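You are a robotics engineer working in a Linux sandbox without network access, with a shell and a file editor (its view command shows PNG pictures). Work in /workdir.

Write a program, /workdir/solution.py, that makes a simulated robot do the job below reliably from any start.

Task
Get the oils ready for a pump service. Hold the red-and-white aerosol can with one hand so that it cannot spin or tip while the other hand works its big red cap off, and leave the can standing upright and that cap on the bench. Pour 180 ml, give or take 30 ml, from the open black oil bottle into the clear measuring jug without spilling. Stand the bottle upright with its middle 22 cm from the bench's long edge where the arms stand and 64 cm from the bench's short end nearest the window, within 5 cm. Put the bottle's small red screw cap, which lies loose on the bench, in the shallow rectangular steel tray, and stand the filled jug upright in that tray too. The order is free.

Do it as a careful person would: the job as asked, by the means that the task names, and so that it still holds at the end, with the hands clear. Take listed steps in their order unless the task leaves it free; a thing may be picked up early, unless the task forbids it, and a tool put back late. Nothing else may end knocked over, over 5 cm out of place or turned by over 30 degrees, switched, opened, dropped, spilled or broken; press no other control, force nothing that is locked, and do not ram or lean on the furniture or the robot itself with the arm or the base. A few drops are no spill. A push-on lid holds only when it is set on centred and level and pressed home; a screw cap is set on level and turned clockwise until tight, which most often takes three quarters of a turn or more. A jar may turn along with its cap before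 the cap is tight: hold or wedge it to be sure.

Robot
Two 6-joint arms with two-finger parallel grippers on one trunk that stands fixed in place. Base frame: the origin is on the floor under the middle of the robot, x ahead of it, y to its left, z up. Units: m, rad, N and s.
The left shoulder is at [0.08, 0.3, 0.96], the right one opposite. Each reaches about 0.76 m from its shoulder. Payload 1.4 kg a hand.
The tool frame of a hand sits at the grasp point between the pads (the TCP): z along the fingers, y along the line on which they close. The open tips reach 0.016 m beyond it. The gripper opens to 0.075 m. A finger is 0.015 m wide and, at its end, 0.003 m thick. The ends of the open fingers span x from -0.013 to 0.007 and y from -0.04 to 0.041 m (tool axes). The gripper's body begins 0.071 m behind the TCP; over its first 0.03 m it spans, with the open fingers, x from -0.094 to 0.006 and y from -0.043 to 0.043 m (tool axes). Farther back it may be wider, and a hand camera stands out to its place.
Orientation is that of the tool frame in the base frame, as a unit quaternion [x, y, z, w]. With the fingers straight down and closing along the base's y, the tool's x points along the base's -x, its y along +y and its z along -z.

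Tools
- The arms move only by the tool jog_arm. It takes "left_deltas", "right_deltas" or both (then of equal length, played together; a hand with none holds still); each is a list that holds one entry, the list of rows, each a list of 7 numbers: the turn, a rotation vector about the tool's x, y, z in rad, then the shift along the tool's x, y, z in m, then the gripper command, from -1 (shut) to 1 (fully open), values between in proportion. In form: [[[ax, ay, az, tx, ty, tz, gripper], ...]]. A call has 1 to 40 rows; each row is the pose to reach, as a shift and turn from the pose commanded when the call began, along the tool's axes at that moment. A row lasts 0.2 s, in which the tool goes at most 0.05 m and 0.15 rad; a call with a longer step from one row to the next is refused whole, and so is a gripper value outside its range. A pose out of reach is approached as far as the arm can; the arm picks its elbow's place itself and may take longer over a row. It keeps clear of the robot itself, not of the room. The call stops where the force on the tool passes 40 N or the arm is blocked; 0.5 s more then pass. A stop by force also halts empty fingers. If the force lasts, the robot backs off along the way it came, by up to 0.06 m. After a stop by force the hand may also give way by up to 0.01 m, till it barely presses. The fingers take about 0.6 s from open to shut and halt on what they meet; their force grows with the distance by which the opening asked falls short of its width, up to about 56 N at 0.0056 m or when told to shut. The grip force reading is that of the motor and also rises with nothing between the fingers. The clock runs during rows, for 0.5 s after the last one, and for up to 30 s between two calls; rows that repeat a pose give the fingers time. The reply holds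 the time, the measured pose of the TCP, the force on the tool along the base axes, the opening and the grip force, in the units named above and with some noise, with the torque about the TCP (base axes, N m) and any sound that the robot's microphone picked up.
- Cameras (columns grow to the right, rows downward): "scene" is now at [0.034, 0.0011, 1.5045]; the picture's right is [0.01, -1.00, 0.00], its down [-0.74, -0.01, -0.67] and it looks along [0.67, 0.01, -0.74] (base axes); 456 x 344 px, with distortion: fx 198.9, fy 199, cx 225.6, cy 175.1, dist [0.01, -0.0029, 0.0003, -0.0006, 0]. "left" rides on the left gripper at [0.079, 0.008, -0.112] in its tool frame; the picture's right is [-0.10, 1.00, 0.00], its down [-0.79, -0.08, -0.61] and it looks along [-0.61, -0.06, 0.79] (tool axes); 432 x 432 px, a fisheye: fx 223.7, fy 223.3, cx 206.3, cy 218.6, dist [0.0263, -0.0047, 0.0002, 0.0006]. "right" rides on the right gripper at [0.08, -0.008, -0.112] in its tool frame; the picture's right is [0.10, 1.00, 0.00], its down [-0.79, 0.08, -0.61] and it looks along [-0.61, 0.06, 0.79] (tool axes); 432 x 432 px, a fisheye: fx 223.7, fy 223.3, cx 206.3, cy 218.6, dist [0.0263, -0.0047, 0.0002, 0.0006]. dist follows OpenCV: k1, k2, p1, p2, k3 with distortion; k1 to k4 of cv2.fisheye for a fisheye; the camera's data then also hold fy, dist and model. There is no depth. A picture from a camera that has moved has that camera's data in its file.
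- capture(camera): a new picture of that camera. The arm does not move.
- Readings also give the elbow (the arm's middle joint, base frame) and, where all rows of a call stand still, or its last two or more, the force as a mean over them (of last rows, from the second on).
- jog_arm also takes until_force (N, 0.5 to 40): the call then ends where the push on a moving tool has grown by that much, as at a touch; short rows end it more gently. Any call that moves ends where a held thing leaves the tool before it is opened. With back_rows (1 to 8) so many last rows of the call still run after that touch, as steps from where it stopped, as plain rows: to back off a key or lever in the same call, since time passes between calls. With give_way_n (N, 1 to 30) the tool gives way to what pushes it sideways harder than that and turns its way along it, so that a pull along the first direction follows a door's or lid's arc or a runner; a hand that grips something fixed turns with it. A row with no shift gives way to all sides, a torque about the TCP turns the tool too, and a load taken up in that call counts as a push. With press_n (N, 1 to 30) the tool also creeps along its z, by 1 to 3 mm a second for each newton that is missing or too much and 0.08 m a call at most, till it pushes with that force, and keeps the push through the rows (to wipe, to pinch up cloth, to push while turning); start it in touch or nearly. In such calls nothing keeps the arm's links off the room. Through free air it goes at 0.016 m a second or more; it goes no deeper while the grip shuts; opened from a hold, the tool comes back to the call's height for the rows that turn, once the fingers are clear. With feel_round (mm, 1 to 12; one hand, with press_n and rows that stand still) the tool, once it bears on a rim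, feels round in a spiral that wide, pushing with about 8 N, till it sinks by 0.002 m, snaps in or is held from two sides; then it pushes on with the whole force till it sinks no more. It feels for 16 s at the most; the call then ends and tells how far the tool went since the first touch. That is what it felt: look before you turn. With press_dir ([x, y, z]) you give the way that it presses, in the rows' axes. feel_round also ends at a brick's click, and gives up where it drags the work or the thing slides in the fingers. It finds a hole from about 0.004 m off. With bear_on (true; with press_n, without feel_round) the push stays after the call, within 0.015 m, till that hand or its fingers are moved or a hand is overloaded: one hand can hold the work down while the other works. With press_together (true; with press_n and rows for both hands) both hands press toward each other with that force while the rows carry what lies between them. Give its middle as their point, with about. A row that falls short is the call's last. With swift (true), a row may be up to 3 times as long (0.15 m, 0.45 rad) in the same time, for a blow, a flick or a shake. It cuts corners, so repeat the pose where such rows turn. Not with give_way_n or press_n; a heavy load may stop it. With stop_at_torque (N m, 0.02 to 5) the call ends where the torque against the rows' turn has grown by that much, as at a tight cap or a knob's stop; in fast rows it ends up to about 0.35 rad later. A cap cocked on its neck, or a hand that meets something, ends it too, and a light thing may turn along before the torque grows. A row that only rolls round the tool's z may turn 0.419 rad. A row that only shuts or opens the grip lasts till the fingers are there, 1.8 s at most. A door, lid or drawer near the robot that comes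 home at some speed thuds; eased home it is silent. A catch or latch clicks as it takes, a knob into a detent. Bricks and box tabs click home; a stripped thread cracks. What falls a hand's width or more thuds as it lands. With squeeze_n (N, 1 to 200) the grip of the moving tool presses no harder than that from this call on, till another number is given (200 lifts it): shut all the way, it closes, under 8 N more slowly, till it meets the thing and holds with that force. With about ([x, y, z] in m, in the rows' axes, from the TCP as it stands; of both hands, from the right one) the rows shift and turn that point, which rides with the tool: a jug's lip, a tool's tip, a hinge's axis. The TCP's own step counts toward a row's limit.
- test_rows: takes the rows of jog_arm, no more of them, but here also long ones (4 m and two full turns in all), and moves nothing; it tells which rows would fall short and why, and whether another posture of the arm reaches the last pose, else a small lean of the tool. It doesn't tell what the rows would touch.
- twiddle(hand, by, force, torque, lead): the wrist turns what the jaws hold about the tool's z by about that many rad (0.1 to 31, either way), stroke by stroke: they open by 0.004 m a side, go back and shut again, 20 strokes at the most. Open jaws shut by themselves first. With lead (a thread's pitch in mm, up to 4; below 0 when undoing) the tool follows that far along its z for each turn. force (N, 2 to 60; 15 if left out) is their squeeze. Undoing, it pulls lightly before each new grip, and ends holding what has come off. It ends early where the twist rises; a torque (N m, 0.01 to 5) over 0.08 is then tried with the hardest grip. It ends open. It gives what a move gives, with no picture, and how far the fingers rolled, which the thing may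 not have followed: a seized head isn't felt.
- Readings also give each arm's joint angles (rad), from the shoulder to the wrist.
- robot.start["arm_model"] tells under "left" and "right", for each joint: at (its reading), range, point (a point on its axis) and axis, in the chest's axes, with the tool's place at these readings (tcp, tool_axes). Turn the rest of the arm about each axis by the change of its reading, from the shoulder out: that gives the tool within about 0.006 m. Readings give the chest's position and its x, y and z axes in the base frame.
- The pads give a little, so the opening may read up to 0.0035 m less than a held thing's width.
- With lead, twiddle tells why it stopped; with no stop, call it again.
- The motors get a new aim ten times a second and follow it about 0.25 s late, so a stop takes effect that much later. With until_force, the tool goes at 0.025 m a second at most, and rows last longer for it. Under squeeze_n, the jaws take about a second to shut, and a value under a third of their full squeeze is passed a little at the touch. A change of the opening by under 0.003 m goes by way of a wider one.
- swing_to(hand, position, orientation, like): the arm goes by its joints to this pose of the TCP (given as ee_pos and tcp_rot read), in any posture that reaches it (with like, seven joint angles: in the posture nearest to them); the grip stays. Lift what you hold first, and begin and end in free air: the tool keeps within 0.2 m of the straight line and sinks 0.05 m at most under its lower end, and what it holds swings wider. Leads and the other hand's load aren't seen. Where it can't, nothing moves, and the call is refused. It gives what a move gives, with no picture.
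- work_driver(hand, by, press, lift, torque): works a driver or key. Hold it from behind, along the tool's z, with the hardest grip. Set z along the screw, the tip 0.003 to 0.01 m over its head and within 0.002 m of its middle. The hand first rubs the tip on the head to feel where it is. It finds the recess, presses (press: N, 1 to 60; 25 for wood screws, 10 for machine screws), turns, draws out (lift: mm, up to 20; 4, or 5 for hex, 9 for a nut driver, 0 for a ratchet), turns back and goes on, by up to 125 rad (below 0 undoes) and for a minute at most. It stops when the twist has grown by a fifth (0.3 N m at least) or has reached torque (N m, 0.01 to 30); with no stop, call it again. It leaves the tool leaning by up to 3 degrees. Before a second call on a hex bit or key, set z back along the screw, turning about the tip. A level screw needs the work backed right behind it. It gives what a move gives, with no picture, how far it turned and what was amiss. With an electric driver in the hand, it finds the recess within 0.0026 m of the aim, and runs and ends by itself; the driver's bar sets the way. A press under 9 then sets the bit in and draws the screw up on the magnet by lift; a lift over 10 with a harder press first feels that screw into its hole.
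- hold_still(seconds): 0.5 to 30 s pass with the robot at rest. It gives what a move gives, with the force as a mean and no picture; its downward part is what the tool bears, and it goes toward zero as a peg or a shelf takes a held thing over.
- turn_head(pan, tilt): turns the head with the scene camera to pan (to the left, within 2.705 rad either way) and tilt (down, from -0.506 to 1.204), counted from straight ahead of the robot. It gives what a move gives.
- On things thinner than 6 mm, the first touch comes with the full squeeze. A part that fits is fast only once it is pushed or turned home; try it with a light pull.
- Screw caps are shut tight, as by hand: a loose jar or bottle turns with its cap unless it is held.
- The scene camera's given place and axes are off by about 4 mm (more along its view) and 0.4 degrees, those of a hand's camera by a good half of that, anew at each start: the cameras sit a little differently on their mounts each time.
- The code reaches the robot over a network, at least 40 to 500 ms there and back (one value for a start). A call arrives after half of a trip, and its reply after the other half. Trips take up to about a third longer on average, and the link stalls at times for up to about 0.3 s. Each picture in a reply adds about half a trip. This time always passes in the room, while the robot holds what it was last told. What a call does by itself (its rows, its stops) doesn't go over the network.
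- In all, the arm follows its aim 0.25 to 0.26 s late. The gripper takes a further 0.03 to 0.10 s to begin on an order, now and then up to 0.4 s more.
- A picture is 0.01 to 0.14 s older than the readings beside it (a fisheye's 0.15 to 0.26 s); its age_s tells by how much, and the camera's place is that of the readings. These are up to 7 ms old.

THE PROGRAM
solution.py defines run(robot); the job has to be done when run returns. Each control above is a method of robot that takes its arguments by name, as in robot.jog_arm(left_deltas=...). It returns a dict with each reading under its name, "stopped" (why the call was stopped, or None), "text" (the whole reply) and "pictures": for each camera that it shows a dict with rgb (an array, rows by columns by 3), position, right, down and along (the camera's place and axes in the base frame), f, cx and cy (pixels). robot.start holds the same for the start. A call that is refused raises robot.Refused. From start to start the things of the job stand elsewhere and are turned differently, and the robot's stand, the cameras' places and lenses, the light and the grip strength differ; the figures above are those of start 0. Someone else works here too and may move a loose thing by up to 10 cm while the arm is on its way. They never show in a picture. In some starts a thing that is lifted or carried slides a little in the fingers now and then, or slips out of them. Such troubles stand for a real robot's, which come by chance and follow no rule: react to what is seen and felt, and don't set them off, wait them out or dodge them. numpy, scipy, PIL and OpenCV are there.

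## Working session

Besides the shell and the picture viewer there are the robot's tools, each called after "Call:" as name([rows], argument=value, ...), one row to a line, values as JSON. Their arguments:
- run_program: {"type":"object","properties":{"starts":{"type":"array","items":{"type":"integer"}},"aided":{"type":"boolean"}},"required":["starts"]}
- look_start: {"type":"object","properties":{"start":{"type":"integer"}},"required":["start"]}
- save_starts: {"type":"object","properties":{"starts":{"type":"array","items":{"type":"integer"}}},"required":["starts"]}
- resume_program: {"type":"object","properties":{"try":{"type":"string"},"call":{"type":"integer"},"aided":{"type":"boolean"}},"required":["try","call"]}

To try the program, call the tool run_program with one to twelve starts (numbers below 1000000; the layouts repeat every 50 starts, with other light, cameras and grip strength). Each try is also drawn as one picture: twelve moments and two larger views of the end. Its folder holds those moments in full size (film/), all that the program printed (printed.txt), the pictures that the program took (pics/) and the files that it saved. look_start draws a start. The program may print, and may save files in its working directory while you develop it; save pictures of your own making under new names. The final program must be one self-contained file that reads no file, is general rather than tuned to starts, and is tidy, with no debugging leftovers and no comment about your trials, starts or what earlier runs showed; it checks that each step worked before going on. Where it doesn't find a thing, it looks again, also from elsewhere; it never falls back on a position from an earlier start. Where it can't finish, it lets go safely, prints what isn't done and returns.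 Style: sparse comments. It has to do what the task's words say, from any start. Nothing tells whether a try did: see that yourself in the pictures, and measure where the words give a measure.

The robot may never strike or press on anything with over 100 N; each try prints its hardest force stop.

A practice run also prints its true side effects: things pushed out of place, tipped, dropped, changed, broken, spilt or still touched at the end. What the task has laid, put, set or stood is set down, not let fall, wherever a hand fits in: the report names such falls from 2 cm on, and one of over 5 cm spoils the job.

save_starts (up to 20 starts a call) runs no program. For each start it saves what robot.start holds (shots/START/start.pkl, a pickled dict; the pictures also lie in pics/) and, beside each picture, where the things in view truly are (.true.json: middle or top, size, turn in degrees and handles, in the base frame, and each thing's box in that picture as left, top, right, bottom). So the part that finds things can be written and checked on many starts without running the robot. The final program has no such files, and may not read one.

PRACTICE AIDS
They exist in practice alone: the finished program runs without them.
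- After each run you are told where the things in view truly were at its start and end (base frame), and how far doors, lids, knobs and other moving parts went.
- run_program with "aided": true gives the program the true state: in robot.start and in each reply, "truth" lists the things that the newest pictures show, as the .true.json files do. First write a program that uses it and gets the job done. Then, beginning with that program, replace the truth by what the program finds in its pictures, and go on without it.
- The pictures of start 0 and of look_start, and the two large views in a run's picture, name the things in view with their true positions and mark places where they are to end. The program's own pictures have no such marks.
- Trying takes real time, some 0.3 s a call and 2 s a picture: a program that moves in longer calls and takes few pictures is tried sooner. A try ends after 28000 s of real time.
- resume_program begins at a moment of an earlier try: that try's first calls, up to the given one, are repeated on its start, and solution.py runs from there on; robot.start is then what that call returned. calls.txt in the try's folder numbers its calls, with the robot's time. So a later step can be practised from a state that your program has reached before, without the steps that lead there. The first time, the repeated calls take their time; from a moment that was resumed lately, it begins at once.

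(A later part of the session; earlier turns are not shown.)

```bash
cd /workdir; cat dev/src/h_arm.py dev/src/i_look.py
```

```text
# ---------------------------------------------------------------- arm control

class Arm:
    """Drives one soft arm to true poses, allowing for its joint offsets, friction and load."""
    STICK = np.array([0.003, 0.01, 0.006, 0.006, 0.005, 0.004])

    def __init__(self, job, side):
        self.job, self.side = job, side
        self.opening, self.clearance, self.load = OPEN, OPEN, 0.
        self.held, self.hold, self.grip, self.slid, self.way = None, np.eye(4), 0., 0., None
        self.resync()

    def resync(self):
        self.command, self.aim = self.read, self.pose
        self.trim, self.drag = np.zeros(6), np.zeros(6)

    @property
    def read(self):
        return pose(self.job.now[self.side + '_ee_pos'], Rotation.from_quat(self.job.now[self.side + '_tcp_rot']).as_matrix())

    @property
    def q(self):
        raw, mirror = self.job.now[self.side + '_joint angles'], -1 if self.side == 'left' else 1
        return np.array([mirror * raw[0], raw[1], raw[3], raw[4], mirror * (raw[5] - np.pi / 2), mirror * raw[6]])

    @property
    def pose(self):
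        return self.job.calibration.correct(self.side, self.q, self.read)

    @property
    def width(self):
        return self.job.now[self.side + '_grip_width']

    @property
    def gripping(self):
        return self.held is not None and abs(self.width - self.grip) < min(0.008, 0.6 * self.width)

    def hand(self):
        if self.held is None:
            return hand_balls(self.opening)
        points = apply(self.hold, skin(self.held.kind))
        return np.vstack([hand_balls(self.width), np.c_[points, np.zeros(len(points))]])

    def balls(self):
        return arm_balls(self.side, ik(self.side, self.pose), self.hand())

    def play(self, path, load=None, **options):
        """Follows true poses, one a row, while the load that is allowed for goes over to the given one."""
        side, q = self.side, ik(self.side, path)
        loads = np.linspace(self.load, self.load if load is None else load, len(path) + 1)[1:]
        centre = apply(path @ self.hold, 0.07 * UP[None])[:, 0]
        motors = q - self.job.calibration.offsets(side) - loads[:, None] * sag(side, q, centre) + self.trim
        for motor, step in zip(motors, np.diff(q, axis=0, prepend=ik(side, self.aim)[None])):
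            self.drag = np.clip(self.drag + step, -np.maximum(self.STICK, -self.drag), np.maximum(self.STICK, self.drag))
            motor += self.drag
        commands = [self.command, *fk(side, np.clip(motors, LOW, HIGH))]
        commands = np.concatenate([line(a, b, 0.048, 0.145) for a, b in zip(commands, commands[1:])])
        self.aim, self.load = path[-1], loads[-1]
        grip = 2 * self.opening / OPEN - 1
        for part in np.array_split(commands, 1 + (len(commands) - 1) // 40):
            local = np.linalg.inv(self.command) @ part
            rows = np.c_[rotvec(local[:, :3, :3]), local[:, :3, 3], np.full(len(part), grip)]
            self.job.now = self.job.robot.jog_arm(**{self.side + '_deltas': [rows.tolist()]}, **options)
            self.command = part[-1]
            note_move(self, part)  #D
            stop = self.job.now['stopped']
            if stop:
                self.resync()
                if 'left the tool' in stop and self.job.other(self).gripping == (self.job.other(self).held is not None):
                    self.grip = np.inf
                raise Trouble(f'the {side} arm was stopped: {stop}')

    def follow(self, legs):
        """Eases along each leg in turn."""
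        path, last = [], self.aim
        for leg in legs:
            first, final = line(last, leg[0], 0.012, 0.04), line(leg[-2] if len(leg) > 1 else last, leg[-1], 0.008, 0.03)
            path += [final] if len(leg) == 1 else [first, leg[1:-1], final]
            last = leg[-1]
        self.play(np.concatenate(path))

    def slide(self, goal, step=0.008, **options):
        self.play(line(self.aim, goal, step, 0.04), **options)

    def wait(self, rows=2, **options):
        self.play(np.array([self.aim] * rows), **options)

    def settle(self, tolerance=0.0015, tries=3):
        """Trims away what the hand is off its aim, and tells whether it got there."""
        for _ in range(tries):
            error = offset(self.pose, self.aim)
            if np.linalg.norm(error[:3]) < tolerance and np.linalg.norm(error[3:]) < 10 * tolerance:
                break
            self.trim = np.clip(self.trim + ik(self.side, self.aim) - ik(self.side, self.pose), -0.06, 0.06)
            self.wait()
        return np.linalg.norm(offset(self.pose, self.aim)[:3]) < 0.01

    def jaws(self, opening):
        if opening != self.opening:
            self.opening = opening
            self.wait(4)



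# ---------------------------------------------------------------- keeping track of the bench

LEAST = {'can': 0.28, 'open can': 0.24, 'big cap': 0.28, 'small cap': 0.3, 'bottle': 0.27, 'jug': 0.27, 'tray': 0.3}
SLIDE = 0.022


class Lookout:
    """Knows where the things are, and moves the arms about to keep it so."""

    def __init__(self, robot):
        self.robot, self.now = robot, robot.start
        self.calibration = Calibration()
        self.arms = {side: Arm(self, side) for side in SIDES}
        self.things, self.clutter = {}, []
        self.votes, self.alarms = np.zeros(len(JUG_TURNS)), set()

    def other(self, arm):
        return self.arms[SIDES[arm.side == 'left']]

    def holder(self, name):
        return next((arm for arm in self.arms.values() if arm.held is not None and arm.held is self.things.get(name)), None)

    def standing(self, without=None):
        return [thing for name, thing in self.things.items() if thing is not without and not self.holder(name)]

    def space(self, arm, without=None):
        return Space(self.standing(without) + self.clutter, self.other(arm).balls())

    def in_tray(self, thing, margin=0.):
        tray = self.things.get('tray')
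        return tray not in (None, thing) and (np.abs((thing.at - tray.at) @ turn(2, tray.yaw))[:2] < np.array([TRAY_X, TRAY_Y]) - margin).all()

    def travel(self, arm, goal):
        arm.follow(self.space(arm).route(arm.side, arm.aim, goal, arm.hand(), arm.held is not None))

    def park(self, arm):
        rest = fk(arm.side, [1.1 if arm.side == 'left' else -1.1, -0.3, 1.7, 0.9, 0, 0])
        if (arm.held is None or arm.held.kind == 'big cap') and np.abs(offset(arm.aim, rest)).max() > 0.05:
            arm.trim = np.zeros(6)
            self.travel(arm, rest)

    def vantages(self, arm, point, azimuths, ranges, elevations, steeper=0.2):
        """Hand poses whose camera sees a point a little below the fingertips, and how good each is."""
        azimuth, distance, elevation = grid(azimuths, ranges, elevations).T
        eyes = point - distance[:, None] * aimed(azimuth, elevation)[..., 2]
        R = aimed(azimuth, elevation + steeper)
        poses = pose(eyes - R @ CAMERA_ON_HAND, R)
        score = self.space(arm).rate(arm.side, poses[:, None], arm.hand(), 0.05)
        sight = eyes[:, None] + (point - eyes)[:, None] * np.linspace(0, 0.9, 12)[:, None]
        others = Space([thing for thing in self.standing() if apart(thing.at, point) > 0.02 and thing.kind != 'tray'])
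        return poses, np.where(score > 0.01, score - 0.5 * np.maximum(0.05 - others.gap(sight, 0), 0), -1)

    def overlook(self, arm, point, azimuth, elevation=0.75, distance=0.27):
        azimuths = azimuth + np.linspace(-1.2, 1.2, 13)
        ranges, elevations = [0.27, 0.32, 0.38], [0.5, 0.65, 0.8, 0.95]
        poses, score = self.vantages(arm, point, azimuths, ranges, elevations)
        score -= np.abs(grid(azimuths, ranges, elevations) - [azimuth, distance, elevation]) @ [0.015, 0.05, 0.02]
        if score.max() < -0.5:
            raise Cramped('no place to look from')
        note('overlook', *grid(azimuths, ranges, elevations)[score.argmax()])  #D
        self.travel(arm, poses[score.argmax()])
        arm.wait(1)

    def snap(self, arm=None, subject=None):
        """A picture from a hand's camera, or from the head's, with what the robot itself covers of it."""
        camera = arm.side if arm else 'scene'
        reply = self.robot.capture(camera=camera)
        view = View(reply['pictures'][camera])
        if arm:
            view.T = self.calibration.hand_camera(camera, arm.q, view.read)
            view.free = view.without([apply(view.T @ np.linalg.inv(view.read) @ arm.read, part) for part in hand_solids(arm.width)])
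        else:
            view.T = self.calibration.scene_camera(view.read)
        for each in self.arms.values():
            if each is not arm:
                view.covers += arm_solids(each.side, ik(each.side, each.pose), each.width)
            if each.held not in (None, subject):
                view.covers.append(apply(each.pose @ each.hold, skin(each.held.kind)))
        note_view(self, camera, reply, view)  #D
        return view

    def solids(self, without=None):
        return [apply(thing.frame, skin(thing.kind)) for thing in self.standing(without) if thing.kind not in ('jug', 'tray')]

    def sight(self, view, thing):
        far = np.linalg.norm(thing.middle - view.eye) + 0.03
        return Sight(view, [cover for cover in view.covers + self.solids(thing) if np.linalg.norm(cover.mean(0) - view.eye) < far])

    def bench_map(self):
        """The bench's top as the head's camera saw it at the start, and where it was in view."""
        self.scene.T = self.calibration.scene_camera(self.scene.read)
        known = (PLANE[..., 0] > self.edge + 0.01) & (PLANE[..., 0] < self.edge + 0.9) & (PLANE[..., 1] > self.end + 0.02) & self.scene.inside(PLANE)
        return sample(log_grey(self.scene.rgb), self.scene.project(PLANE), cv2.INTER_CUBIC), known

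    def register(self, arm, view):
        """Aligns a hand's picture with the bench's map and learns the arm's errors from it."""
        bench, known = self.bench_map()
        free, view.free = view.free, view.without(view.covers + self.solids())
        found = self.calibration.count(arm.side) > 1 and align(view, view.T, bench, known, self.scene.eye)
        found = found or align(view, align_roughly(view, bench, known), bench, known, self.scene.eye)
        view.free = free
        if not found:
            note('register failed')  #D
            return False
        note('register', offset(view.T, found[0]) * [1, 1, 1, .0573, .0573, .0573])  #D
        before = self.calibration.offsets(arm.side).copy()
        self.calibration.add(arm.side, arm.q, view.read, found[0], found[1], found[2] @ np.kron(np.eye(2), self.scene.T[:3, :3]))
        arm.aim = fk(arm.side, ik(arm.side, arm.aim) + self.calibration.offsets(arm.side) - before)
        view.T = self.calibration.hand_camera(arm.side, arm.q, view.read)
        LOG[-1]['T'] = view.T  #D
        return True

    def vacant(self, thing, places):
        """The places on the bench where no other thing stands."""
        others = Space([other for other in self.standing(thing) if other.kind != 'tray'])
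        room = 0.015 if thing.kind == 'tray' else 0.6 * BLOCKS[thing.kind][0, 2:5].max()
        return places[(others.gap(places[:, None], room) > 0) & (places[:, 0] > self.edge)]

    def candidates(self, view, thing):
        """Where in the arms' reach the head's camera sees something like this thing."""
        pitch = PITCH[thing.kind]
        places = grid(np.arange(self.edge + 0.02, self.edge + 0.37, pitch), np.arange(-0.55, 0.55, pitch), [BENCH_Z])
        finds = Sight(view, view.covers + self.solids(thing)).search(thing, self.vacant(thing, places), 4)
        note('candidates', thing.kind, *[told(find) for find in finds])  #D
        return [find.thing for find in finds if find.quality > LEAST[thing.kind]]

    def track(self, sight, thing, lift=0.):
        """The thing's best fit: near its place, or else as far off as someone may have moved it."""
        def around(radius):
            steps = grid(*[np.arange(-radius, radius + 1e-6, PITCH[thing.kind])] * 2, [0])
            return thing.at + steps[np.linalg.norm(steps, axis=1) <= radius]

        least = LEAST[thing.kind]
        find = sight.search(thing, around(0.02), 2)[0] if thing.kind == 'jug' else sight.refine(thing, 0.006, lift)
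        if find.quality < least + 0.1:
            far = sight.search(thing, self.vacant(thing, around(0.135)))[0]
            note('   far', told(far))  #D
            if far.share > 0.5 and far.quality > max(least, find.quality) + (0.08 if apart(far.thing.at, thing.at) > 0.025 else 0):
                return far
        return find

    def lean_votes(self, strength):
        self.votes = strength * np.exp(-(wrap(JUG_TURNS - self.things['jug'].yaw) / 0.15) ** 2)

    def vote(self, sight, at):
        """Adds a view's say on which way the jug is turned, and tells whether that is settled."""
        jug, self.votes = self.things['jug'], self.votes + sight.jug_turn(at)
        jug.yaw = JUG_TURNS[self.votes.argmax()]
        return self.votes.max() - self.votes[np.abs(wrap(JUG_TURNS - jug.yaw)) > 0.4].max() > 0.3

    def update(self, view, thing, trust, lift=0.):
        """Takes a thing's place from a view, as far as that is trusted. Tells whether it is 'there', 'moved', 'missing' or 'hidden'."""
        sight, least = self.sight(view, thing), LEAST[thing.kind]
        if not lift:
            thing.at[2] = BENCH_Z + TRAY_FLOOR * self.in_tray(thing)
        if sight.match(cues_of(thing), thing.frame[None], 0.002)[1, 0] < (0.3 if trust == 1 else 0.55):
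            return 'hidden'
        find = self.track(sight, thing, lift)
        note('  ', thing.kind, told(find), 'shift', find.thing.at - thing.at, 'trust', trust)  #D
        if find.quality < least:
            return 'missing' if trust == 1 or find.quality < 0.5 * least else 'hidden'
        shift, twist = find.thing.at - thing.at, wrap(find.thing.yaw - thing.yaw, np.pi)
        moved_off = np.linalg.norm(shift) > 0.025 or abs(twist) > 0.4
        share = 1 if moved_off or trust == 1 else trust * min((find.quality - least) / 0.2, 1)
        thing.at, thing.yaw = thing.at + share * shift, thing.yaw + share * twist
        if moved_off and thing.kind == 'jug':
            self.lean_votes(0.1)
        if moved_off or trust:
            thing.sure = trust > 0 and (thing.kind != 'jug' or self.vote(sight, find.thing.at))
        return 'moved' if moved_off else 'there'

    def review(self, arm, focus=None, head=True):
        """Looks over the bench with a hand's camera and the head's; tells whether all is as it was thought to be."""
        view = self.snap(arm)
        trust = 0.5 * (arm.held is None and self.register(arm, view))
        states = {thing: self.update(view, thing, 1 if thing is focus else trust) if thing is focus or np.linalg.norm(thing.middle - view.eye) < 0.45 else 'hidden'
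                  for thing in self.standing()}
        if states.get(focus) == 'hidden':
            states[focus] = 'missing'
        if head and 'hidden' in states.values():
            view = self.snap()
            states.update({thing: self.update(view, thing, 0) for thing, state in states.items() if state == 'hidden'})
        missing = {thing for thing, state in states.items() if state == 'missing' and (thing is focus or thing not in self.alarms)}
        self.alarms |= missing
        for thing in missing:
            thing.sure = False
        note('review', *[f'{t.kind}:{s}' for t, s in states.items() if s in ('moved', 'missing')])  #D
        return not missing and 'moved' not in states.values()

    def confirm(self, arm, thing):
        """A close look that refines a thing's place as this hand sees it."""
        state = self.update(self.snap(arm), thing, 1, 0.004)
        thing.sure &= state == 'there'
        return state == 'there'

    def reseat(self, arm, cameras, play):
        """Finds how a held thing sits in the fingers, where it has some play and may have slid or swung; tells whether it was seen."""
        thing, frame, pinch = arm.held, arm.pose @ arm.hold, np.linalg.inv(arm.hold)[:3, 3]
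        sights = [self.sight(self.snap(camera, thing), replace(thing, at=frame[:3, 3])) for camera in cameras]
        hanging = thing.kind == 'jug'
        sigma = np.array([0.001, 0.001, 0.002, 0.06, 0.06] if hanging else [play, play, 0.008, 0.001, 0.001])

        def seats(x):
            R = rot(np.c_[x[:, 3:], np.zeros(len(x))])
            return pose(x[:, :3] + pinch - R @ pinch, R)

        def match(x, sharp):
            return sum(sight.match(cues_of(thing), frame @ seats(x), sharp) for sight in sights)

        def merit(x, sharp):
            return match(x, sharp)[0] - 0.005 * np.minimum(np.square(x / sigma), [9, 9, 6, 9, 9]).sum(1)

        fits = np.array([climb(merit, [0, 0, -slide, 0, 0], sigma, 0.007) for slide in ([0] if hanging else np.linspace(0, 0.08, 5))])
        best = fits[[merit(fits, 0.001).argmax()]]
        note('spot', thing.kind, best[0], *[told2(sight, cues_of(thing), frame @ seats(best)) for sight in sights], merit(fits, 0.001))  #D
        if Find(thing, *match(best, 0.001)[:, 0]).quality < 0.7 * LEAST[thing.kind]:
            return False
        arm.hold, arm.slid = arm.hold @ seats(best)[0], arm.slid - best[0, 2]
        return True

    def check_hold(self, arm, cameras, play):
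        seen = self.reseat(arm, cameras, play)
        if arm.slid > SLIDE:
            raise Trouble(f'the {arm.held.kind} has slid in the fingers')
        return seen

    def locate(self, thing):
        """Looks for a thing at its last place from several sides, then wherever the head's camera sees its like."""
        free = [arm for arm in self.arms.values() if arm.held is None]

        def seen():
            arm = min(free, key=lambda arm: apart(BASE[arm.side], thing.at))
            if len(free) == 2:
                self.park(self.other(arm))
            for azimuth in np.array([0, -1.3, 0.9, -0.6]) * np.sign(BASE[arm.side][1]):
                try:
                    self.overlook(arm, thing.middle, azimuth, 0.85)
                except Cramped:
                    continue
                before = self.votes
                self.review(arm, thing, head=False)
                if thing.sure or (azimuth and self.votes is before):
                    break
            return thing.sure

        if not free or seen():
            return thing.sure
        last = thing.at, thing.yaw
        for arm in free:
            self.park(arm)
        for guess in self.candidates(self.snap(), thing):
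            thing.at, thing.yaw = guess.at, guess.yaw
            if apart(guess.at, last[0]) > 0.03 and seen():
                return True
        thing.at, thing.yaw = last
        return False

    def clear_doubts(self):
        for thing in self.standing():
            if not thing.sure and not self.locate(thing):
                note('NOT FOUND', thing.kind)  #D
                if thing.kind in ('jug', 'tray'):
                    raise Trouble(f'the {thing.kind} was not found')

    def measure_bench(self):
        views = self.scene, self.aside
        for view in views:
            view.T = self.calibration.scene_camera(view.read)
        self.edge = bench_edge(self.scene)
        self.end = np.mean([bench_end(view, self.edge) for view in views])
        self.goal = np.array([self.edge + 0.22, self.end + 0.64, BENCH_Z])
        note('edges', np.array([self.edge - TRUTH.get('edge', 0), self.end - TRUTH.get('end', 0)]))  #D

    def look_about(self):
        """Finds the bench's edges and, roughly, the things, with the head's camera."""
        self.now = self.robot.turn_head(pan=-0.5, tilt=0.95)
        self.now = self.robot.hold_still(seconds=0.5)
        self.aside = self.snap()
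        self.now = self.robot.turn_head(pan=0, tilt=1.0)
        self.now = self.robot.hold_still(seconds=0.5)
        views = [self.snap() for _ in range(3)]
        scene = self.scene = views[-1]
        scene.rgb = np.mean([view.rgb for view in views], 0)
        self.measure_bench()
        self.things = {}
        for kind in ('can', 'bottle', 'small cap', 'tray', 'jug'):
            guesses = self.candidates(scene, Thing(kind, self.goal))
            if not guesses:
                raise Trouble(f'the {kind} was not found')
            self.things[kind] = guesses[0]
        scene.free = scene.without(scene.covers + self.solids())

    def calibrate(self, arm):
        sign = np.sign(BASE[arm.side][1])
        for y, azimuth in ((0.3, 0), (0.06, -1.3), (0.08, -0.3), (0.3, 0.7), (0.2, -0.8), (0.4, -0.3), (0.15, 0.3)):
            self.overlook(arm, np.array([self.edge + 0.17, sign * y, BENCH_Z + 0.06]), sign * azimuth, 0.85, 0.33)
            self.review(arm, head=False)
            if self.calibration.count(arm.side) >= 4:
                break
        self.park(arm)
        if self.calibration.count(arm.side) < 2:
            raise Trouble(f"the {arm.side} hand's pictures do not match the bench")

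    def survey(self):
        self.look_about()
        self.clutter = [Thing('clutter', np.array([self.edge, 0, BENCH_Z]))]
        for arm in self.arms.values():
            self.calibrate(arm)
        self.measure_bench()
        self.clear_doubts()
        far = np.max([thing.at for thing in self.things.values()], 0)
        self.clutter = [Thing('clutter', np.array([far[0] + 0.17, 0, BENCH_Z])), Thing('clutter', np.array([0, far[1] + 0.2, BENCH_Z]), np.pi / 2)]
```

```bash
cd /workdir; cat dev/src/j_hand.py
```

```text
# ---------------------------------------------------------------- picking up and setting down

WEIGHT = {'can': 3.4, 'open can': 3.3, 'bottle': 4.6, 'jug': 1.45, 'small cap': 0., 'big cap': 0.}
ML_WEIGHT = 0.0086


def spots_round(centre, radii):
    steps = np.vstack([[0, 0, 0]] + [r * heading(AZIMUTHS[::4]) for r in radii])
    return np.r_[centre[:2], BENCH_Z] + steps, np.linalg.norm(steps, axis=1)


def frames_at(spots, merit, yaws):
    return pose(spots[:, None], turn(2, yaws)).reshape(-1, 4, 4), np.repeat(merit, len(yaws))


def approaches(tools, ways):
    return np.stack([moved(tools, -back * ways) for back in (1, 0.5, 0)] + [moved(tools, 0.04 * UP)], 1)


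class Handler(Lookout):
    @property
    def poured(self):
        return millilitres(self.things['jug'].oil) if 'jug' in self.things else 0.

    def weight(self, thing):
        return WEIGHT[thing.kind] + ML_WEIGHT * self.poured * {'bottle': -1, 'jug': 1}.get(thing.kind, 0)

    def choose_grip(self, thing, grips, sides, need, usable=None, like=None):
        """The best arm and grip with enough clearance; usable tells how well one serves what follows."""
        paths, hand = approaches(thing.frame @ grips.poses, grips.ways @ thing.frame[:3, :3].T), hand_balls(grips.opening)
        scores = np.array([self.space(self.arms[side], thing).rate(side, paths, hand) + grips.merit - 0.01 * i for i, side in enumerate(sides)])
        if like is not None:
            scores -= 0.004 * np.linalg.norm(grips.poses[:, :3, 2] - grips.poses[like, :3, 2], axis=1)
        best = need, None
        for i, k in np.array(np.unravel_index(np.argsort(-scores, None), scores.shape)).T:
            if scores[i, k] <= best[0]:
                break
            score = min(scores[i, k], usable(self.arms[sides[i]], k)) if usable else scores[i, k]
            if score > best[0]:
                best = score, (self.arms[sides[i]], k)
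        note('grip', thing.kind, best[0], best[1] and (best[1][0].side, best[1][1]))  #D
        return best[1]

    def pick(self, thing, grips, sides, need, usable=None):
        for _ in range(5):
            self.clear_doubts()
            if not thing.sure:
                break
            choice = self.choose_grip(thing, grips, sides, need, usable)
            if choice is None:
                raise Cramped(f'no room to take the {thing.kind}')
            arm, k = choice
            self.park(self.other(arm))
            arm.opening = arm.clearance = grips.opening
            self.overlook(arm, thing.middle, thing.yaw + bearing(grips.poses[k, :3, 2]))
            choice = self.review(arm, thing) and self.choose_grip(thing, grips, [arm.side], need - 0.003, usable, k)
            if choice and self.reach(arm, thing, grips, choice[1]) and self.lift(arm, thing, grips, choice[1]):
                return arm
        raise Trouble(f'the {thing.kind} is not where it was seen')

    def reach(self, arm, thing, grips, k):
        """Brings the open fingers round a thing; gives up as soon as something is found to have moved."""
        def stage(back):
            return moved(thing.frame @ grips.poses[k], -back * thing.frame[:3, :3] @ grips.ways[k])

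        self.travel(arm, stage(1))
        start = arm.aim
        for back in (0.45, 0):
            if not arm.settle():
                raise Trouble(f'the hand did not get to the {thing.kind}')
            arm.wait(1)
            if not self.confirm(arm, thing):
                arm.slide(start, 0.012)
                return False
            if back:
                arm.slide(stage(1))
            arm.way = grips.ways[k] @ grips.poses[k, :3, :3]
            arm.slide(stage(back))
        if not arm.settle(0.003, 1):
            thing.sure = False
            raise Trouble(f'the hand met something at the {thing.kind}')
        return True

    def lift(self, arm, thing, grips, k):
        """Shuts the fingers and lifts a little. A can that slides is put down again before the fingers come onto its cap."""
        arm.jaws(0.)
        note('closed', thing.kind, arm.width)  #D
        if abs(arm.width - grips.width) > grips.tolerance:
            thing.sure = False
            raise Trouble(f'the fingers missed the {thing.kind}')
        nominal = np.linalg.inv(grips.poses[k])
        arm.held, arm.grip, arm.slid = thing, arm.width, 0.
        arm.hold = moved(nominal, (np.linalg.inv(arm.pose) @ thing.frame - nominal)[:3, 3] * [1, 0, 1])
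        arm.aim = thing.frame @ np.linalg.inv(arm.hold)
        arm.slide(moved(arm.aim, 0.01 * UP), 0.002, load=self.weight(thing))
        arm.slide(moved(arm.aim, 0.02 * UP))
        arm.settle(0.004, 2)
        if thing.kind != 'can': self.snap(arm)  #D
        if thing.kind == 'can' and not (self.reseat(arm, [arm], 0.003) and arm.slid < 0.01):
            self.set_down(arm, thing.frame)
        return arm.held is thing

    def let_go(self, arm):
        arm.held, arm.load = None, 0.
        arm.jaws(arm.clearance)
        way, arm.way = arm.way, None
        arm.slide(moved(arm.aim, -arm.aim[:3, :3] @ way), 0.012)
        arm.trim = np.zeros(6)

    def place_scores(self, arm, thing, frames, hold, way, opening):
        tools, space = frames @ np.linalg.inv(hold), self.space(arm, thing)
        score = space.rate(arm.side, approaches(tools, tools[:, :3, :3] @ way), hand_balls(opening))
        some = score > -0.02
        score[some] = np.minimum(score[some], 0.16 * score[some].clip(0) + space.gap(apply(frames[some], skin(thing.kind)), 0))
        return score

    def usable(self, thing, grips, options, bonus):
        """A rating of grips by the best place that each lets the thing be set down in."""
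        def rate(arm, k):
            T, (frames, merit) = grips.poses[k], options()
            return (self.place_scores(arm, thing, frames, np.linalg.inv(T), grips.ways[k] @ T[:3, :3], grips.opening) + merit).max() + bonus
        return rate

    def hover(self, arm, goal):
        """Goes to a pose above the place, and tells whether the bench and the held thing are as expected."""
        thing, foot = arm.held, arm.hold[:3, 3]
        self.travel(arm, goal)
        arm.settle(0.002)
        if thing.oil or thing.kind not in ('jug', 'small cap'):
            self.reseat(arm, [arm], 0.004)
        return self.review(arm) and np.linalg.norm(arm.hold[:3, 3] - foot) < 0.012

    def place(self, arm, options):
        """Sets the held thing down on the best of the frames that options gives, with their merits."""
        thing, tray = arm.held, self.things['tray']
        for _ in range(4):
            frames, merit = options()
            score = self.place_scores(arm, thing, frames, arm.hold, arm.way, arm.clearance)
            if score.max() < -0.01:
                raise Cramped(f'no room to set the {thing.kind} down')
            frame = frames[np.where(score >= -0.01, score + merit, -1).argmax()]
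            note('place', thing.kind, (score + merit).max(), frame[:3, 3])  #D
            tool = frame @ np.linalg.inv(arm.hold)
            high = moved(tool, min(arm.aim[2, 3] - tool[2, 3], 0.17) * UP)
            stops = [high] * int(high[2, 3] > tool[2, 3] + 0.1 and self.space(arm).rate(arm.side, high[None, None], arm.hand())[0] > 0.01)
            if all(self.hover(arm, stop) for stop in stops + [moved(tool, 0.04 * UP)]):
                break
            self.clear_doubts()
        else:
            raise Trouble(f'the place for the {thing.kind} could not be made sure of')
        into_tray = self.in_tray(replace(thing, at=frame[:3, 3]))
        if into_tray:
            find = Sight(self.snap(arm)).refine(tray, 0.006, 0.004)
            note('   tray from above', told(find), find.thing.at - tray.at)  #D
            frame = moved(frame, (find.quality > LEAST['tray']) * np.clip(find.thing.at - tray.at, -0.008, 0.008) * [1, 1, 0])
            arm.slide(moved(frame @ np.linalg.inv(arm.hold), 0.035 * UP))
            arm.settle(0.002, 2)
        self.set_down(arm, frame, 0.011 if into_tray else np.inf)

    def set_down(self, arm, frame, most=np.inf):
        """Lowers the held thing onto a frame and lets go, unless it comes to rest more than a given height too high."""
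        thing, tool = arm.held, frame @ np.linalg.inv(arm.hold)
        arm.slide(moved(tool, 0.012 * UP))
        arm.settle(0.002, 2 * (most == np.inf))
        arm.slide(moved(tool, -0.003 * UP), 0.004)
        arm.wait(3, load=0.)
        self.snap(arm)  #D
        if (arm.pose - arm.aim)[2, 3] > most:
            arm.slide(moved(tool, 0.045 * UP), 0.004, load=self.weight(thing))
            raise Trouble(f'the {thing.kind} came down on something')
        thing.at, thing.yaw, thing.sure = frame[:3, 3].copy(), bearing(frame[:3, 0]), True
        if thing.kind == 'jug':
            self.lean_votes(0.5)
        self.let_go(arm)
        self.snap(arm)  #D

    def free_places(self, thing, taker=None):
        """Bare spots on the bench, out of the way of all that is still to be done, and within reach of an arm that is to take the thing."""
        others = self.standing(thing)
        ys = [other.at[1] for other in others]
        spots = grid(self.edge + np.arange(0.06, 0.3, 0.03), np.arange(min(ys) - 0.1, max(ys) + 0.05, 0.03), [BENCH_Z])
        room = np.minimum(Space(others + self.clutter).gap(spots[:, None], CAN_R), np.linalg.norm(spots - self.goal, axis=1) - 0.13)
        bench, _ = self.bench_map()
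        contrast = cv2.dilate(np.abs(blur(bench, 1) - blur(bench, 12)), cv2.getStructuringElement(cv2.MORPH_ELLIPSE, (41, 41)))
        room -= 0.3 * np.maximum(sample(contrast, ((spots - PLANE[0, 0]) / RES)[:, [1, 0]]) - 0.25, 0)
        room -= np.array([self.in_tray(replace(thing, at=spot)) for spot in spots])
        if taker:
            room -= 2 * np.maximum(np.linalg.norm((spots - BASE[taker.side])[:, :2], axis=1) - 0.55, 0) + 0.7 * np.maximum(spots[:, 1] - 0.1, 0)
        best = np.argsort(-room)[:32]
        return frames_at(spots[best], 0.4 * (np.minimum(room[best], 0.1) - 0.1), AZIMUTHS[::2])

    def recover(self):
        """Takes note of what has slipped out of a hand, and takes the empty hands away."""
        for arm in self.arms.values():
            if arm.held is not None and not arm.gripping:
                thing, frame = arm.held, arm.pose @ arm.hold
                thing.at, thing.yaw, thing.sure = np.r_[frame[:2, 3], BENCH_Z], bearing(frame[:3, 0]), False
                if thing.kind == 'jug':
                    self.lean_votes(0.1)
                arm.held, arm.load = None, 0.
                arm.resync()
        for arm in self.arms.values():
            if arm.held is None and arm.way is not None:
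                self.let_go(arm)
        for arm in self.arms.values():
            if arm.held is None:
                self.park(arm)
```

```bash
cd /workdir; cat dev/src/k_job.py
```

```text
# ---------------------------------------------------------------- the job

TARGET_ML = 180
WINDOW = -1.35


class Job(Handler):
    def __init__(self, robot):
        super().__init__(robot)
        self.failures, self.can_home = Counter(), None

    # The can

    def can_places(self):
        spots, distance = spots_round(self.things['can'].at if self.can_home is None else self.can_home, [0.015, 0.03])
        crowding = np.maximum(0.13 - np.linalg.norm(spots - self.goal, axis=1), 0)
        frames, merit = frames_at(spots, -0.3 * distance - 0.6 * crowding, np.array([0, -0.2, 0.2]))
        return frames, merit - merit.max() - 0.02 * np.abs(bearing(frames[:, :3, 0]))

    def meeting(self, holder, puller, grasp):
        """The holder's pose that lets both hands reach the can; grasp is the puller's pose on the can."""
        sign = 1 if holder.side == 'right' else -1
        x, y, z, azimuth, lean = grid(np.arange(0.26, 0.5, 0.04), [-0.14, -0.08, -0.02, 0.04], np.arange(0.87, 1.08, 0.04),
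                                      np.arange(1.3, 2.05, 0.15), [0.15, 0.3, 0.45]).T
        frames = pose(np.c_[x, sign * y, z], turn(2, sign * azimuth) @ turn(1, lean) @ turn(2, -bearing(np.linalg.inv(holder.hold)[:3, 2])))
        held, pulls, axis = frames @ np.linalg.inv(holder.hold), frames @ grasp, frames[:, :3, 2]
        back = frames[:, :3, :3] @ heading(bearing(grasp[:3, 2]))
        holds, pulls = np.stack([held, moved(held, -0.06 * axis)], 1), np.stack([moved(pulls, -0.09 * back), pulls, moved(pulls, 0.1 * axis)], 1)
        easy = (slack(ik(holder.side, holds)).min(1) > 0.15) & (slack(ik(puller.side, pulls)).min(1) > 0.15)
        space = Space(self.standing() + self.clutter)
        score = np.minimum(space.rate(holder.side, holds[easy], holder.hand(), 0.05), space.rate(puller.side, pulls[easy], hand_balls(OPEN), 0.05))
        if score.max() < 0.01:
            raise Cramped('no room for both hands at the can')
        score -= (0.1 * np.maximum(self.edge + 0.04 - x, 0) + 0.02 * z + 0.005 * lean)[easy]
        note('meet', score.max(), frames[easy][score.argmax(), :3, 3], lean[easy][score.argmax()])  #D
        return held[easy][score.argmax()]

    def pull_cap(self, holder, puller):
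        azimuth = bearing(np.linalg.inv(holder.hold)[:3, 2]) + np.pi
        grasp = pose((BIG_CAP_FOOT + 0.028) * UP - 0.007 * heading(azimuth), aimed(azimuth, 0.7))
        self.travel(holder, self.meeting(holder, puller, grasp))
        holder.settle(0.003)
        can = holder.pose @ holder.hold
        way, axis = 0.09 * can[:3, :3] @ heading(azimuth), can[:3, 2]
        puller.opening = puller.clearance = OPEN
        self.travel(puller, moved(can @ grasp, -way))
        puller.way = way @ puller.aim[:3, :3]
        for back, play in ((0.5, 0.007), (0, 0.004)):
            puller.settle()
            puller.wait(1)
            if not self.check_hold(holder, [puller], play):
                raise Trouble('the big cap was not seen on the can')
            puller.slide(moved(holder.pose @ holder.hold @ grasp, -back * way))
        puller.settle(0.003, 1)
        self.snap(puller)  #D
        puller.jaws(0.)
        note('closed', 'big cap', puller.width)  #D
        if abs(puller.width - 2 * CAN_R) > 0.005:
            raise Trouble('the fingers missed the big cap')

        def span():
            return (puller.pose - holder.pose)[:3, 3] @ axis

        before, puller.grip = span(), puller.width
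        for arm, pull in itertools.islice(itertools.cycle([(puller, 0.03), (holder, -0.022)]), 8):
            arm.slide(moved(arm.aim, pull * axis), 0.005)
            if span() - before > 0.065:
                break
        if span() - before < 0.05 or abs(puller.width - puller.grip) > 0.008 or not holder.gripping:
            raise Trouble('the big cap did not come off')
        holder.held.kind = 'open can'
        puller.held = self.things['big cap'] = Thing('big cap', can[:3, 3])
        puller.hold = np.linalg.inv(moved(grasp, -BIG_CAP_FOOT * UP))
        puller.way = np.array([0.02, 0, -0.07]) @ aimed(0., 0.7)
        self.snap(puller)  #D
        puller.slide(moved(puller.aim, -way), 0.015)

    def put_can_back(self):
        if holder := self.holder('can'):
            self.park(self.other(holder))
            self.place(holder, self.can_places)
            self.park(holder)

    def uncap(self, need):
        can = self.things['can']
        if can.kind == 'can':
            self.put_can_back()
            holder = self.pick(can, can_grips(), ('right', 'left'), need)
            if self.can_home is None:
                self.can_home = can.at.copy()
            self.pull_cap(holder, self.other(holder))
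        self.put_can_back()
        if puller := self.holder('big cap'):
            self.place(puller, lambda: self.free_places(self.things['big cap']))
            self.park(puller)

    # The bottle

    def bottle_places(self):
        spots, distance = spots_round(self.goal, [0.013, 0.025])
        return frames_at(spots, -0.45 * distance, AZIMUTHS)

    def turn_bottle(self, need):
        """Lifts the bottle by its neck and stands it where a hand can take it by its narrow side."""
        bottle, right, grips, necks = self.things['bottle'], self.arms['right'], bottle_grips(), neck_grips()
        spots = np.vstack([spots_round(centre, [0.04, 0.08])[0] for centre in (bottle.at, self.goal)])
        spots = spots[spots[:, 0] > self.edge + 0.08]
        frames, merit = frames_at(spots, -0.08 * np.linalg.norm(spots - bottle.at, axis=1), AZIMUTHS[::2])
        space, paths = self.space(right, bottle), approaches(frames @ grips.poses[1], frames[:, :3, :3] @ grips.ways[1])
        ease = np.minimum(space.rate('right', paths, hand_balls(OPEN)), space.gap(apply(frames, skin('bottle')), 0)) + merit
        best = np.argsort(-ease)[:40]
        options = np.concatenate([frames[best], frames[best] @ pose([0, 0, 0], turn(2, np.pi))]), np.tile(ease[best] - 0.04, 2)
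        arm = self.holder('bottle') or self.pick(bottle, necks, ('right',), need, self.usable(bottle, necks, lambda: options, 0.01))
        self.place(arm, lambda: options)

    def take_bottle(self, need):
        bottle, arm = self.things['bottle'], self.holder('bottle')
        if arm and arm.grip > 0.045 and arm.slid < SLIDE:
            return arm
        self.clear_doubts()
        if arm or self.choose_grip(bottle, bottle_grips(), ('right',), need + 0.003) is None:
            self.turn_bottle(need)
        return self.pick(bottle, bottle_grips(), ('right',), need - 0.003)

    def pour_poses(self, arm, azimuth, sense, tilts):
        """Tool poses that tip the held bottle over its broad side, with the mouth above the jug."""
        tool = np.linalg.inv(arm.hold)
        tool = pose([0, 0, 0], turn(2, -np.pi * (tool[0, 2] < 0))) @ tool
        across = sense * heading(azimuth + np.pi / 2)
        upright = np.cos(np.minimum(tilts, np.pi / 2))[:, None]
        mouth = self.things['jug'].at + (JUG_H + 0.075 + 0.165 * upright ** 2) * UP - (0.024 + 0.1 * np.maximum(1 - tilts[:, None] / 0.8, 0)) * across
        R = turn(2, azimuth) @ turn(0, -sense * tilts)
        return pose(mouth - R @ (MOUTH * UP), R) @ tool

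    def plan_pour(self, arm, watcher):
        """Which way the bottle is tipped, and from where the other hand's camera watches the level."""
        tilts, jug = np.radians([0, 25, 50, 70, 90, 107]), self.things['jug']
        options = grid(AZIMUTHS - np.pi, [1, -1])
        paths = np.array([self.pour_poses(arm, azimuth, sense, tilts) for azimuth, sense in options])
        score = Space(self.standing() + self.clutter).rate(arm.side, paths, arm.hand(), 0.02)
        score += Space(self.standing(jug) + self.clutter).rate(arm.side, paths, arm.hand(), 0.05)
        poses, sight = self.vantages(watcher, jug.at + 0.02 * UP, AZIMUTHS, [0.28, 0.32], [0.36, 0.45], 0.33)
        glare = np.exp(-np.square(wrap(bearing(poses[:, :3, 2]) - WINDOW) / 0.5))
        sight -= np.tile([0, 0.004, 0.004, 0.008], len(AZIMUTHS)) + 0.025 * glare
        good = np.argsort(-sight)[:40]
        poses, sight, best = poses[good], sight[good], (0, None)
        for k in np.argsort(-score):
            if score[k] + sight[0] <= best[0]:
                break
            centres, radii = arm_balls(arm.side, ik(arm.side, paths[k]), arm.hand())
            swept = Space([], (centres.reshape(-1, 3), np.tile(radii, len(tilts))))
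            watch = np.minimum(sight, swept.rate(watcher.side, poses[:, None], watcher.hand(), 0.05))
            if min(score[k], watch.max()) > 0.005 and score[k] + watch.max() > best[0]:
                best = score[k] + watch.max(), (*options[k], poses[watch.argmax()])
        note('pour plan', best[0], best[1] and best[1][:2], best[1] and best[1][2][:3, 3], best[1] and bearing(best[1][2][:3, 2]))  #D
        return best[1]

    def shift_jug(self, need):
        """Stands the jug in the open, where both arms reach it."""
        jug, grips, left = self.things['jug'], jug_grips(), self.arms['left']
        spots = self.free_places(jug, left)
        self.pick(jug, grips, ('left',), need, self.usable(jug, grips, lambda: spots, 0.025))
        self.place(left, lambda: self.free_places(jug, left))

    def line_up(self, arm, watcher, need):
        """Brings the bottle beside the jug, above its rim, and the watching hand to its post; gives the way to tip."""
        jug = self.things['jug']
        for _ in range(5):
            self.clear_doubts()
            watcher.opening = OPEN
            plan = self.plan_pour(arm, watcher)
            if plan is None:
                self.shift_jug(need)
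                continue
            azimuth, sense, post = plan
            ready = self.pour_poses(arm, azimuth, sense, np.zeros(1))[0]
            raised = moved(arm.aim, (ready - arm.aim)[2, 3] * UP)
            self.park(watcher)
            for stop in [raised] * int(slack(ik(arm.side, raised)) > 0) + [ready]:
                self.travel(arm, stop)
            self.overlook(watcher, jug.middle, bearing(post[:3, 2]))
            if self.review(watcher, jug):
                self.travel(watcher, post)
                return azimuth, sense
        raise Trouble('the jug is not where it was seen')

    def pour(self, arm, need):
        watcher, jug = self.other(arm), self.things['jug']
        azimuth, sense = self.line_up(arm, watcher, need)
        tilt, levels, feet = 0., [], []

        def tip(end, step):
            nonlocal tilt
            start, tilt = tilt, end
            tilts = np.linspace(start, end, 2 + int(abs(end - start) / step))[1:]
            arm.play(self.pour_poses(arm, azimuth, sense, np.radians(tilts)), self.weight(arm.held))

        def gauge():
            band = oil_band(self.snap(watcher), jug.at, max(jug.oil, 0.002) + 0.009)
            if band:
                feet.append(band[0])
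                jug.oil = band[1] - np.median(feet)
            elif jug.oil > 0.012:
                jug.sure = False
                raise Trouble('the jug was lost from sight while pouring')
            levels.append((self.now['clock'], self.poured))
            note('pour', self.now['clock'], tilt, self.poured)  #D

        def fill():
            del levels[:]
            gauge()
            while True:
                (then, was), (now, level) = levels[-3:][0], levels[-1]
                rate = max(level - was, 0) / max(now - then, 0.1)
                if level + rate * (0.3 + 0.18 * (now - then)) > TARGET_ML - 3 or tilt > 112:
                    return tilt
                wanted = np.clip((TARGET_ML - level) / 4, 7, 18)
                tip(tilt + (np.clip((wanted - rate) / 8, 0, 1) if level else 2 if tilt < 86 else 1), 1.1)
                gauge()

        try:
            arm.settle(0.004, 2)
            for end, step in ((55, 3), (72, 2)):
                self.check_hold(arm, [None, watcher], 0.004)
                tip(end, step)
                arm.settle(0.003, 2)
            self.check_hold(arm, [None, watcher], 0.004)
            tip(76, 2)
            if self.update(self.snap(), jug, 0) == 'moved':
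                raise Trouble('the jug was moved')
            for _ in range(3):
                reached = fill()
                tip(74, 5)
                arm.wait(5)
                gauge()
                if self.poured > TARGET_ML - 12 or reached > 112:
                    break
                tip(reached - 2, 2)
        finally:
            if arm.gripping:
                tip(min(tilt, 70), 6)
                tip(0, 4)
        self.park(watcher)

    def fill_jug(self, need):
        self.pour(self.take_bottle(need), need)
        if self.poured < TARGET_ML - 22:
            raise Trouble('too little oil came out')

    def stand_bottle(self, need):
        bottle, necks = self.things['bottle'], neck_grips()
        arm = self.holder('bottle') or self.pick(bottle, necks, ('right',), need, self.usable(bottle, necks, self.bottle_places, 0.01))
        self.place(arm, self.bottle_places)
        self.park(arm)

    # The tray

    def tray_places(self, along, across):
        spots = apply(self.things['tray'].frame, grid(np.r_[along, np.negative(along)], across, [TRAY_FLOOR]))
        return frames_at(spots, np.zeros(len(spots)), AZIMUTHS)

    def stow(self, name, grips, places, need):
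        thing, arm, tray = self.things[name], self.holder(name), self.things['tray']
        if arm is None:
            tray.sure = False
            arm = self.pick(thing, grips, ('left',), need, self.usable(thing, grips, places, 0.025))
        self.place(arm, places)
        thing.sure = False
        self.clear_doubts()

    def stow_cap(self, need):
        """If the left hand has no room to take the cap even once the bottle is done with, the cap or the jug is moved first."""
        cap, grips, left, right = self.things['small cap'], small_cap_grips(), self.arms['left'], self.arms['right']

        def places():
            return self.tray_places([0.058], [-0.022, 0, 0.022])

        if not self.holder('small cap'):
            self.clear_doubts()
            self.park(right)
            if self.choose_grip(cap, grips, ('left',), need + 0.004, self.usable(cap, grips, places, 0.025)) is None:
                if not self.failures[self.stow_cap]:
                    raise Cramped('no room to take the small cap yet')
                spots = self.free_places(cap, left)
                relay = (cap, grips, ('right',), need, self.usable(cap, grips, lambda: spots, 0.025))
                if self.choose_grip(*relay):
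                    self.pick(*relay)
                elif apart(cap.at, self.things['jug'].at) < 0.2:
                    self.shift_jug(need)
        if right.held is cap:
            self.place(right, lambda: self.free_places(cap, left))
            self.park(right)
        self.stow('small cap', grips, places, need)

    def stow_jug(self, need):
        self.stow('jug', jug_grips(), lambda: self.tray_places([0.02, 0.026], [0]), need)

    # The whole

    def undone(self):
        """The steps that are still open, with their names and the things that they take in hand."""
        things, held = self.things, self.holder
        filled = self.poured >= TARGET_ML - 22
        steps = [(self.stow_cap, 'putting the small cap in the tray', ('small cap',), self.in_tray(things['small cap'], 0.01)),
                 (self.uncap, 'taking the cap off the can', ('can', 'big cap'), things['can'].kind == 'open can'),
                 (self.fill_jug, 'pouring the oil', () if filled else ('bottle',), filled),
                 (self.stand_bottle, 'standing the bottle in its place', ('bottle',), apart(things['bottle'].at, self.goal) < 0.036),
                 (self.stow_jug, 'standing the jug in the tray', ('jug',), self.in_tray(things['jug'], 0.04))]
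        return [(step, name, any(map(held, takes))) for step, name, takes, done in steps if not done or any(map(held, takes))]

    def attempt(self, action, *arguments):
        """Runs an action and gives its trouble, if any, once the hands are safe again."""
        try:
            action(*arguments)
        except (Trouble, self.robot.Refused) as trouble:
            note('TROUBLE', trouble, [f.name for f in traceback.extract_tb(trouble.__traceback__)])  #D
            if action != self.recover:
                any(self.attempt(self.recover) is None for _ in range(3))
            return trouble

    def inspect(self):
        for thing in self.standing():
            thing.sure = False
        self.clear_doubts()

    def work(self):
        """Takes the open steps in turn; one that fails waits for the others and is tried with less clearance."""
        failures, cramped, inspected = self.failures, Counter(), False
        waits = {self.stand_bottle: {self.fill_jug}, self.stow_jug: {self.fill_jug, self.stow_cap}}
        for _ in range(40):
            steps = {step: busy for step, _, busy in self.undone() if failures[step] < 6}
            steps = [(not busy, failures[step], i, step) for i, (step, busy) in enumerate(steps.items())
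                     if not waits.get(step, set()) & set(steps) or (busy and step == self.stow_jug)]
            if not steps:
                if inspected:
                    return
                self.attempt(self.inspect)
                inspected = True
                continue
            step, inspected = min(steps)[-1], False
            self.alarms.clear()
            note('==', step.__name__)  #D
            trouble = self.attempt(step, 0.008 - 0.004 * min(cramped[step], 3))
            failures[step] += trouble is not None
            cramped[step] += isinstance(trouble, Cramped)
            if trouble is None:
                cramped.clear()
            if failures[step] >= 6 and not self.empty_hands():
                return

    def rise(self):
        for arm in self.arms.values():
            arm.follow([fk(arm.side, ik(arm.side, arm.aim) - np.outer(np.linspace(0.05, 0.75, 13), np.eye(6)[1]))])
            self.park(arm)

    def empty_hands(self):
        self.attempt(self.put_can_back)
        for arm in self.arms.values():
            if arm.held is not None:
                self.attempt(self.place, arm, lambda: self.free_places(arm.held))
            self.attempt(self.park, arm)
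        return all(arm.held is None for arm in self.arms.values())


def run(robot):
    job = Job(robot)
    trouble = job.attempt(job.rise) or job.attempt(job.survey) and job.attempt(job.survey)
    if trouble:
        print(f'Nothing is done: {trouble}.')
        return
    job.work()
    job.empty_hands()
    for _, name, _ in job.undone():
        print(f'Not done: {name}.')
    for name, thing in job.things.items():
        if not thing.sure:
            print(f'Not seen standing in its place at the end: the {name}.')
    print(f'The jug holds about {job.poured:.0f} ml.')
```

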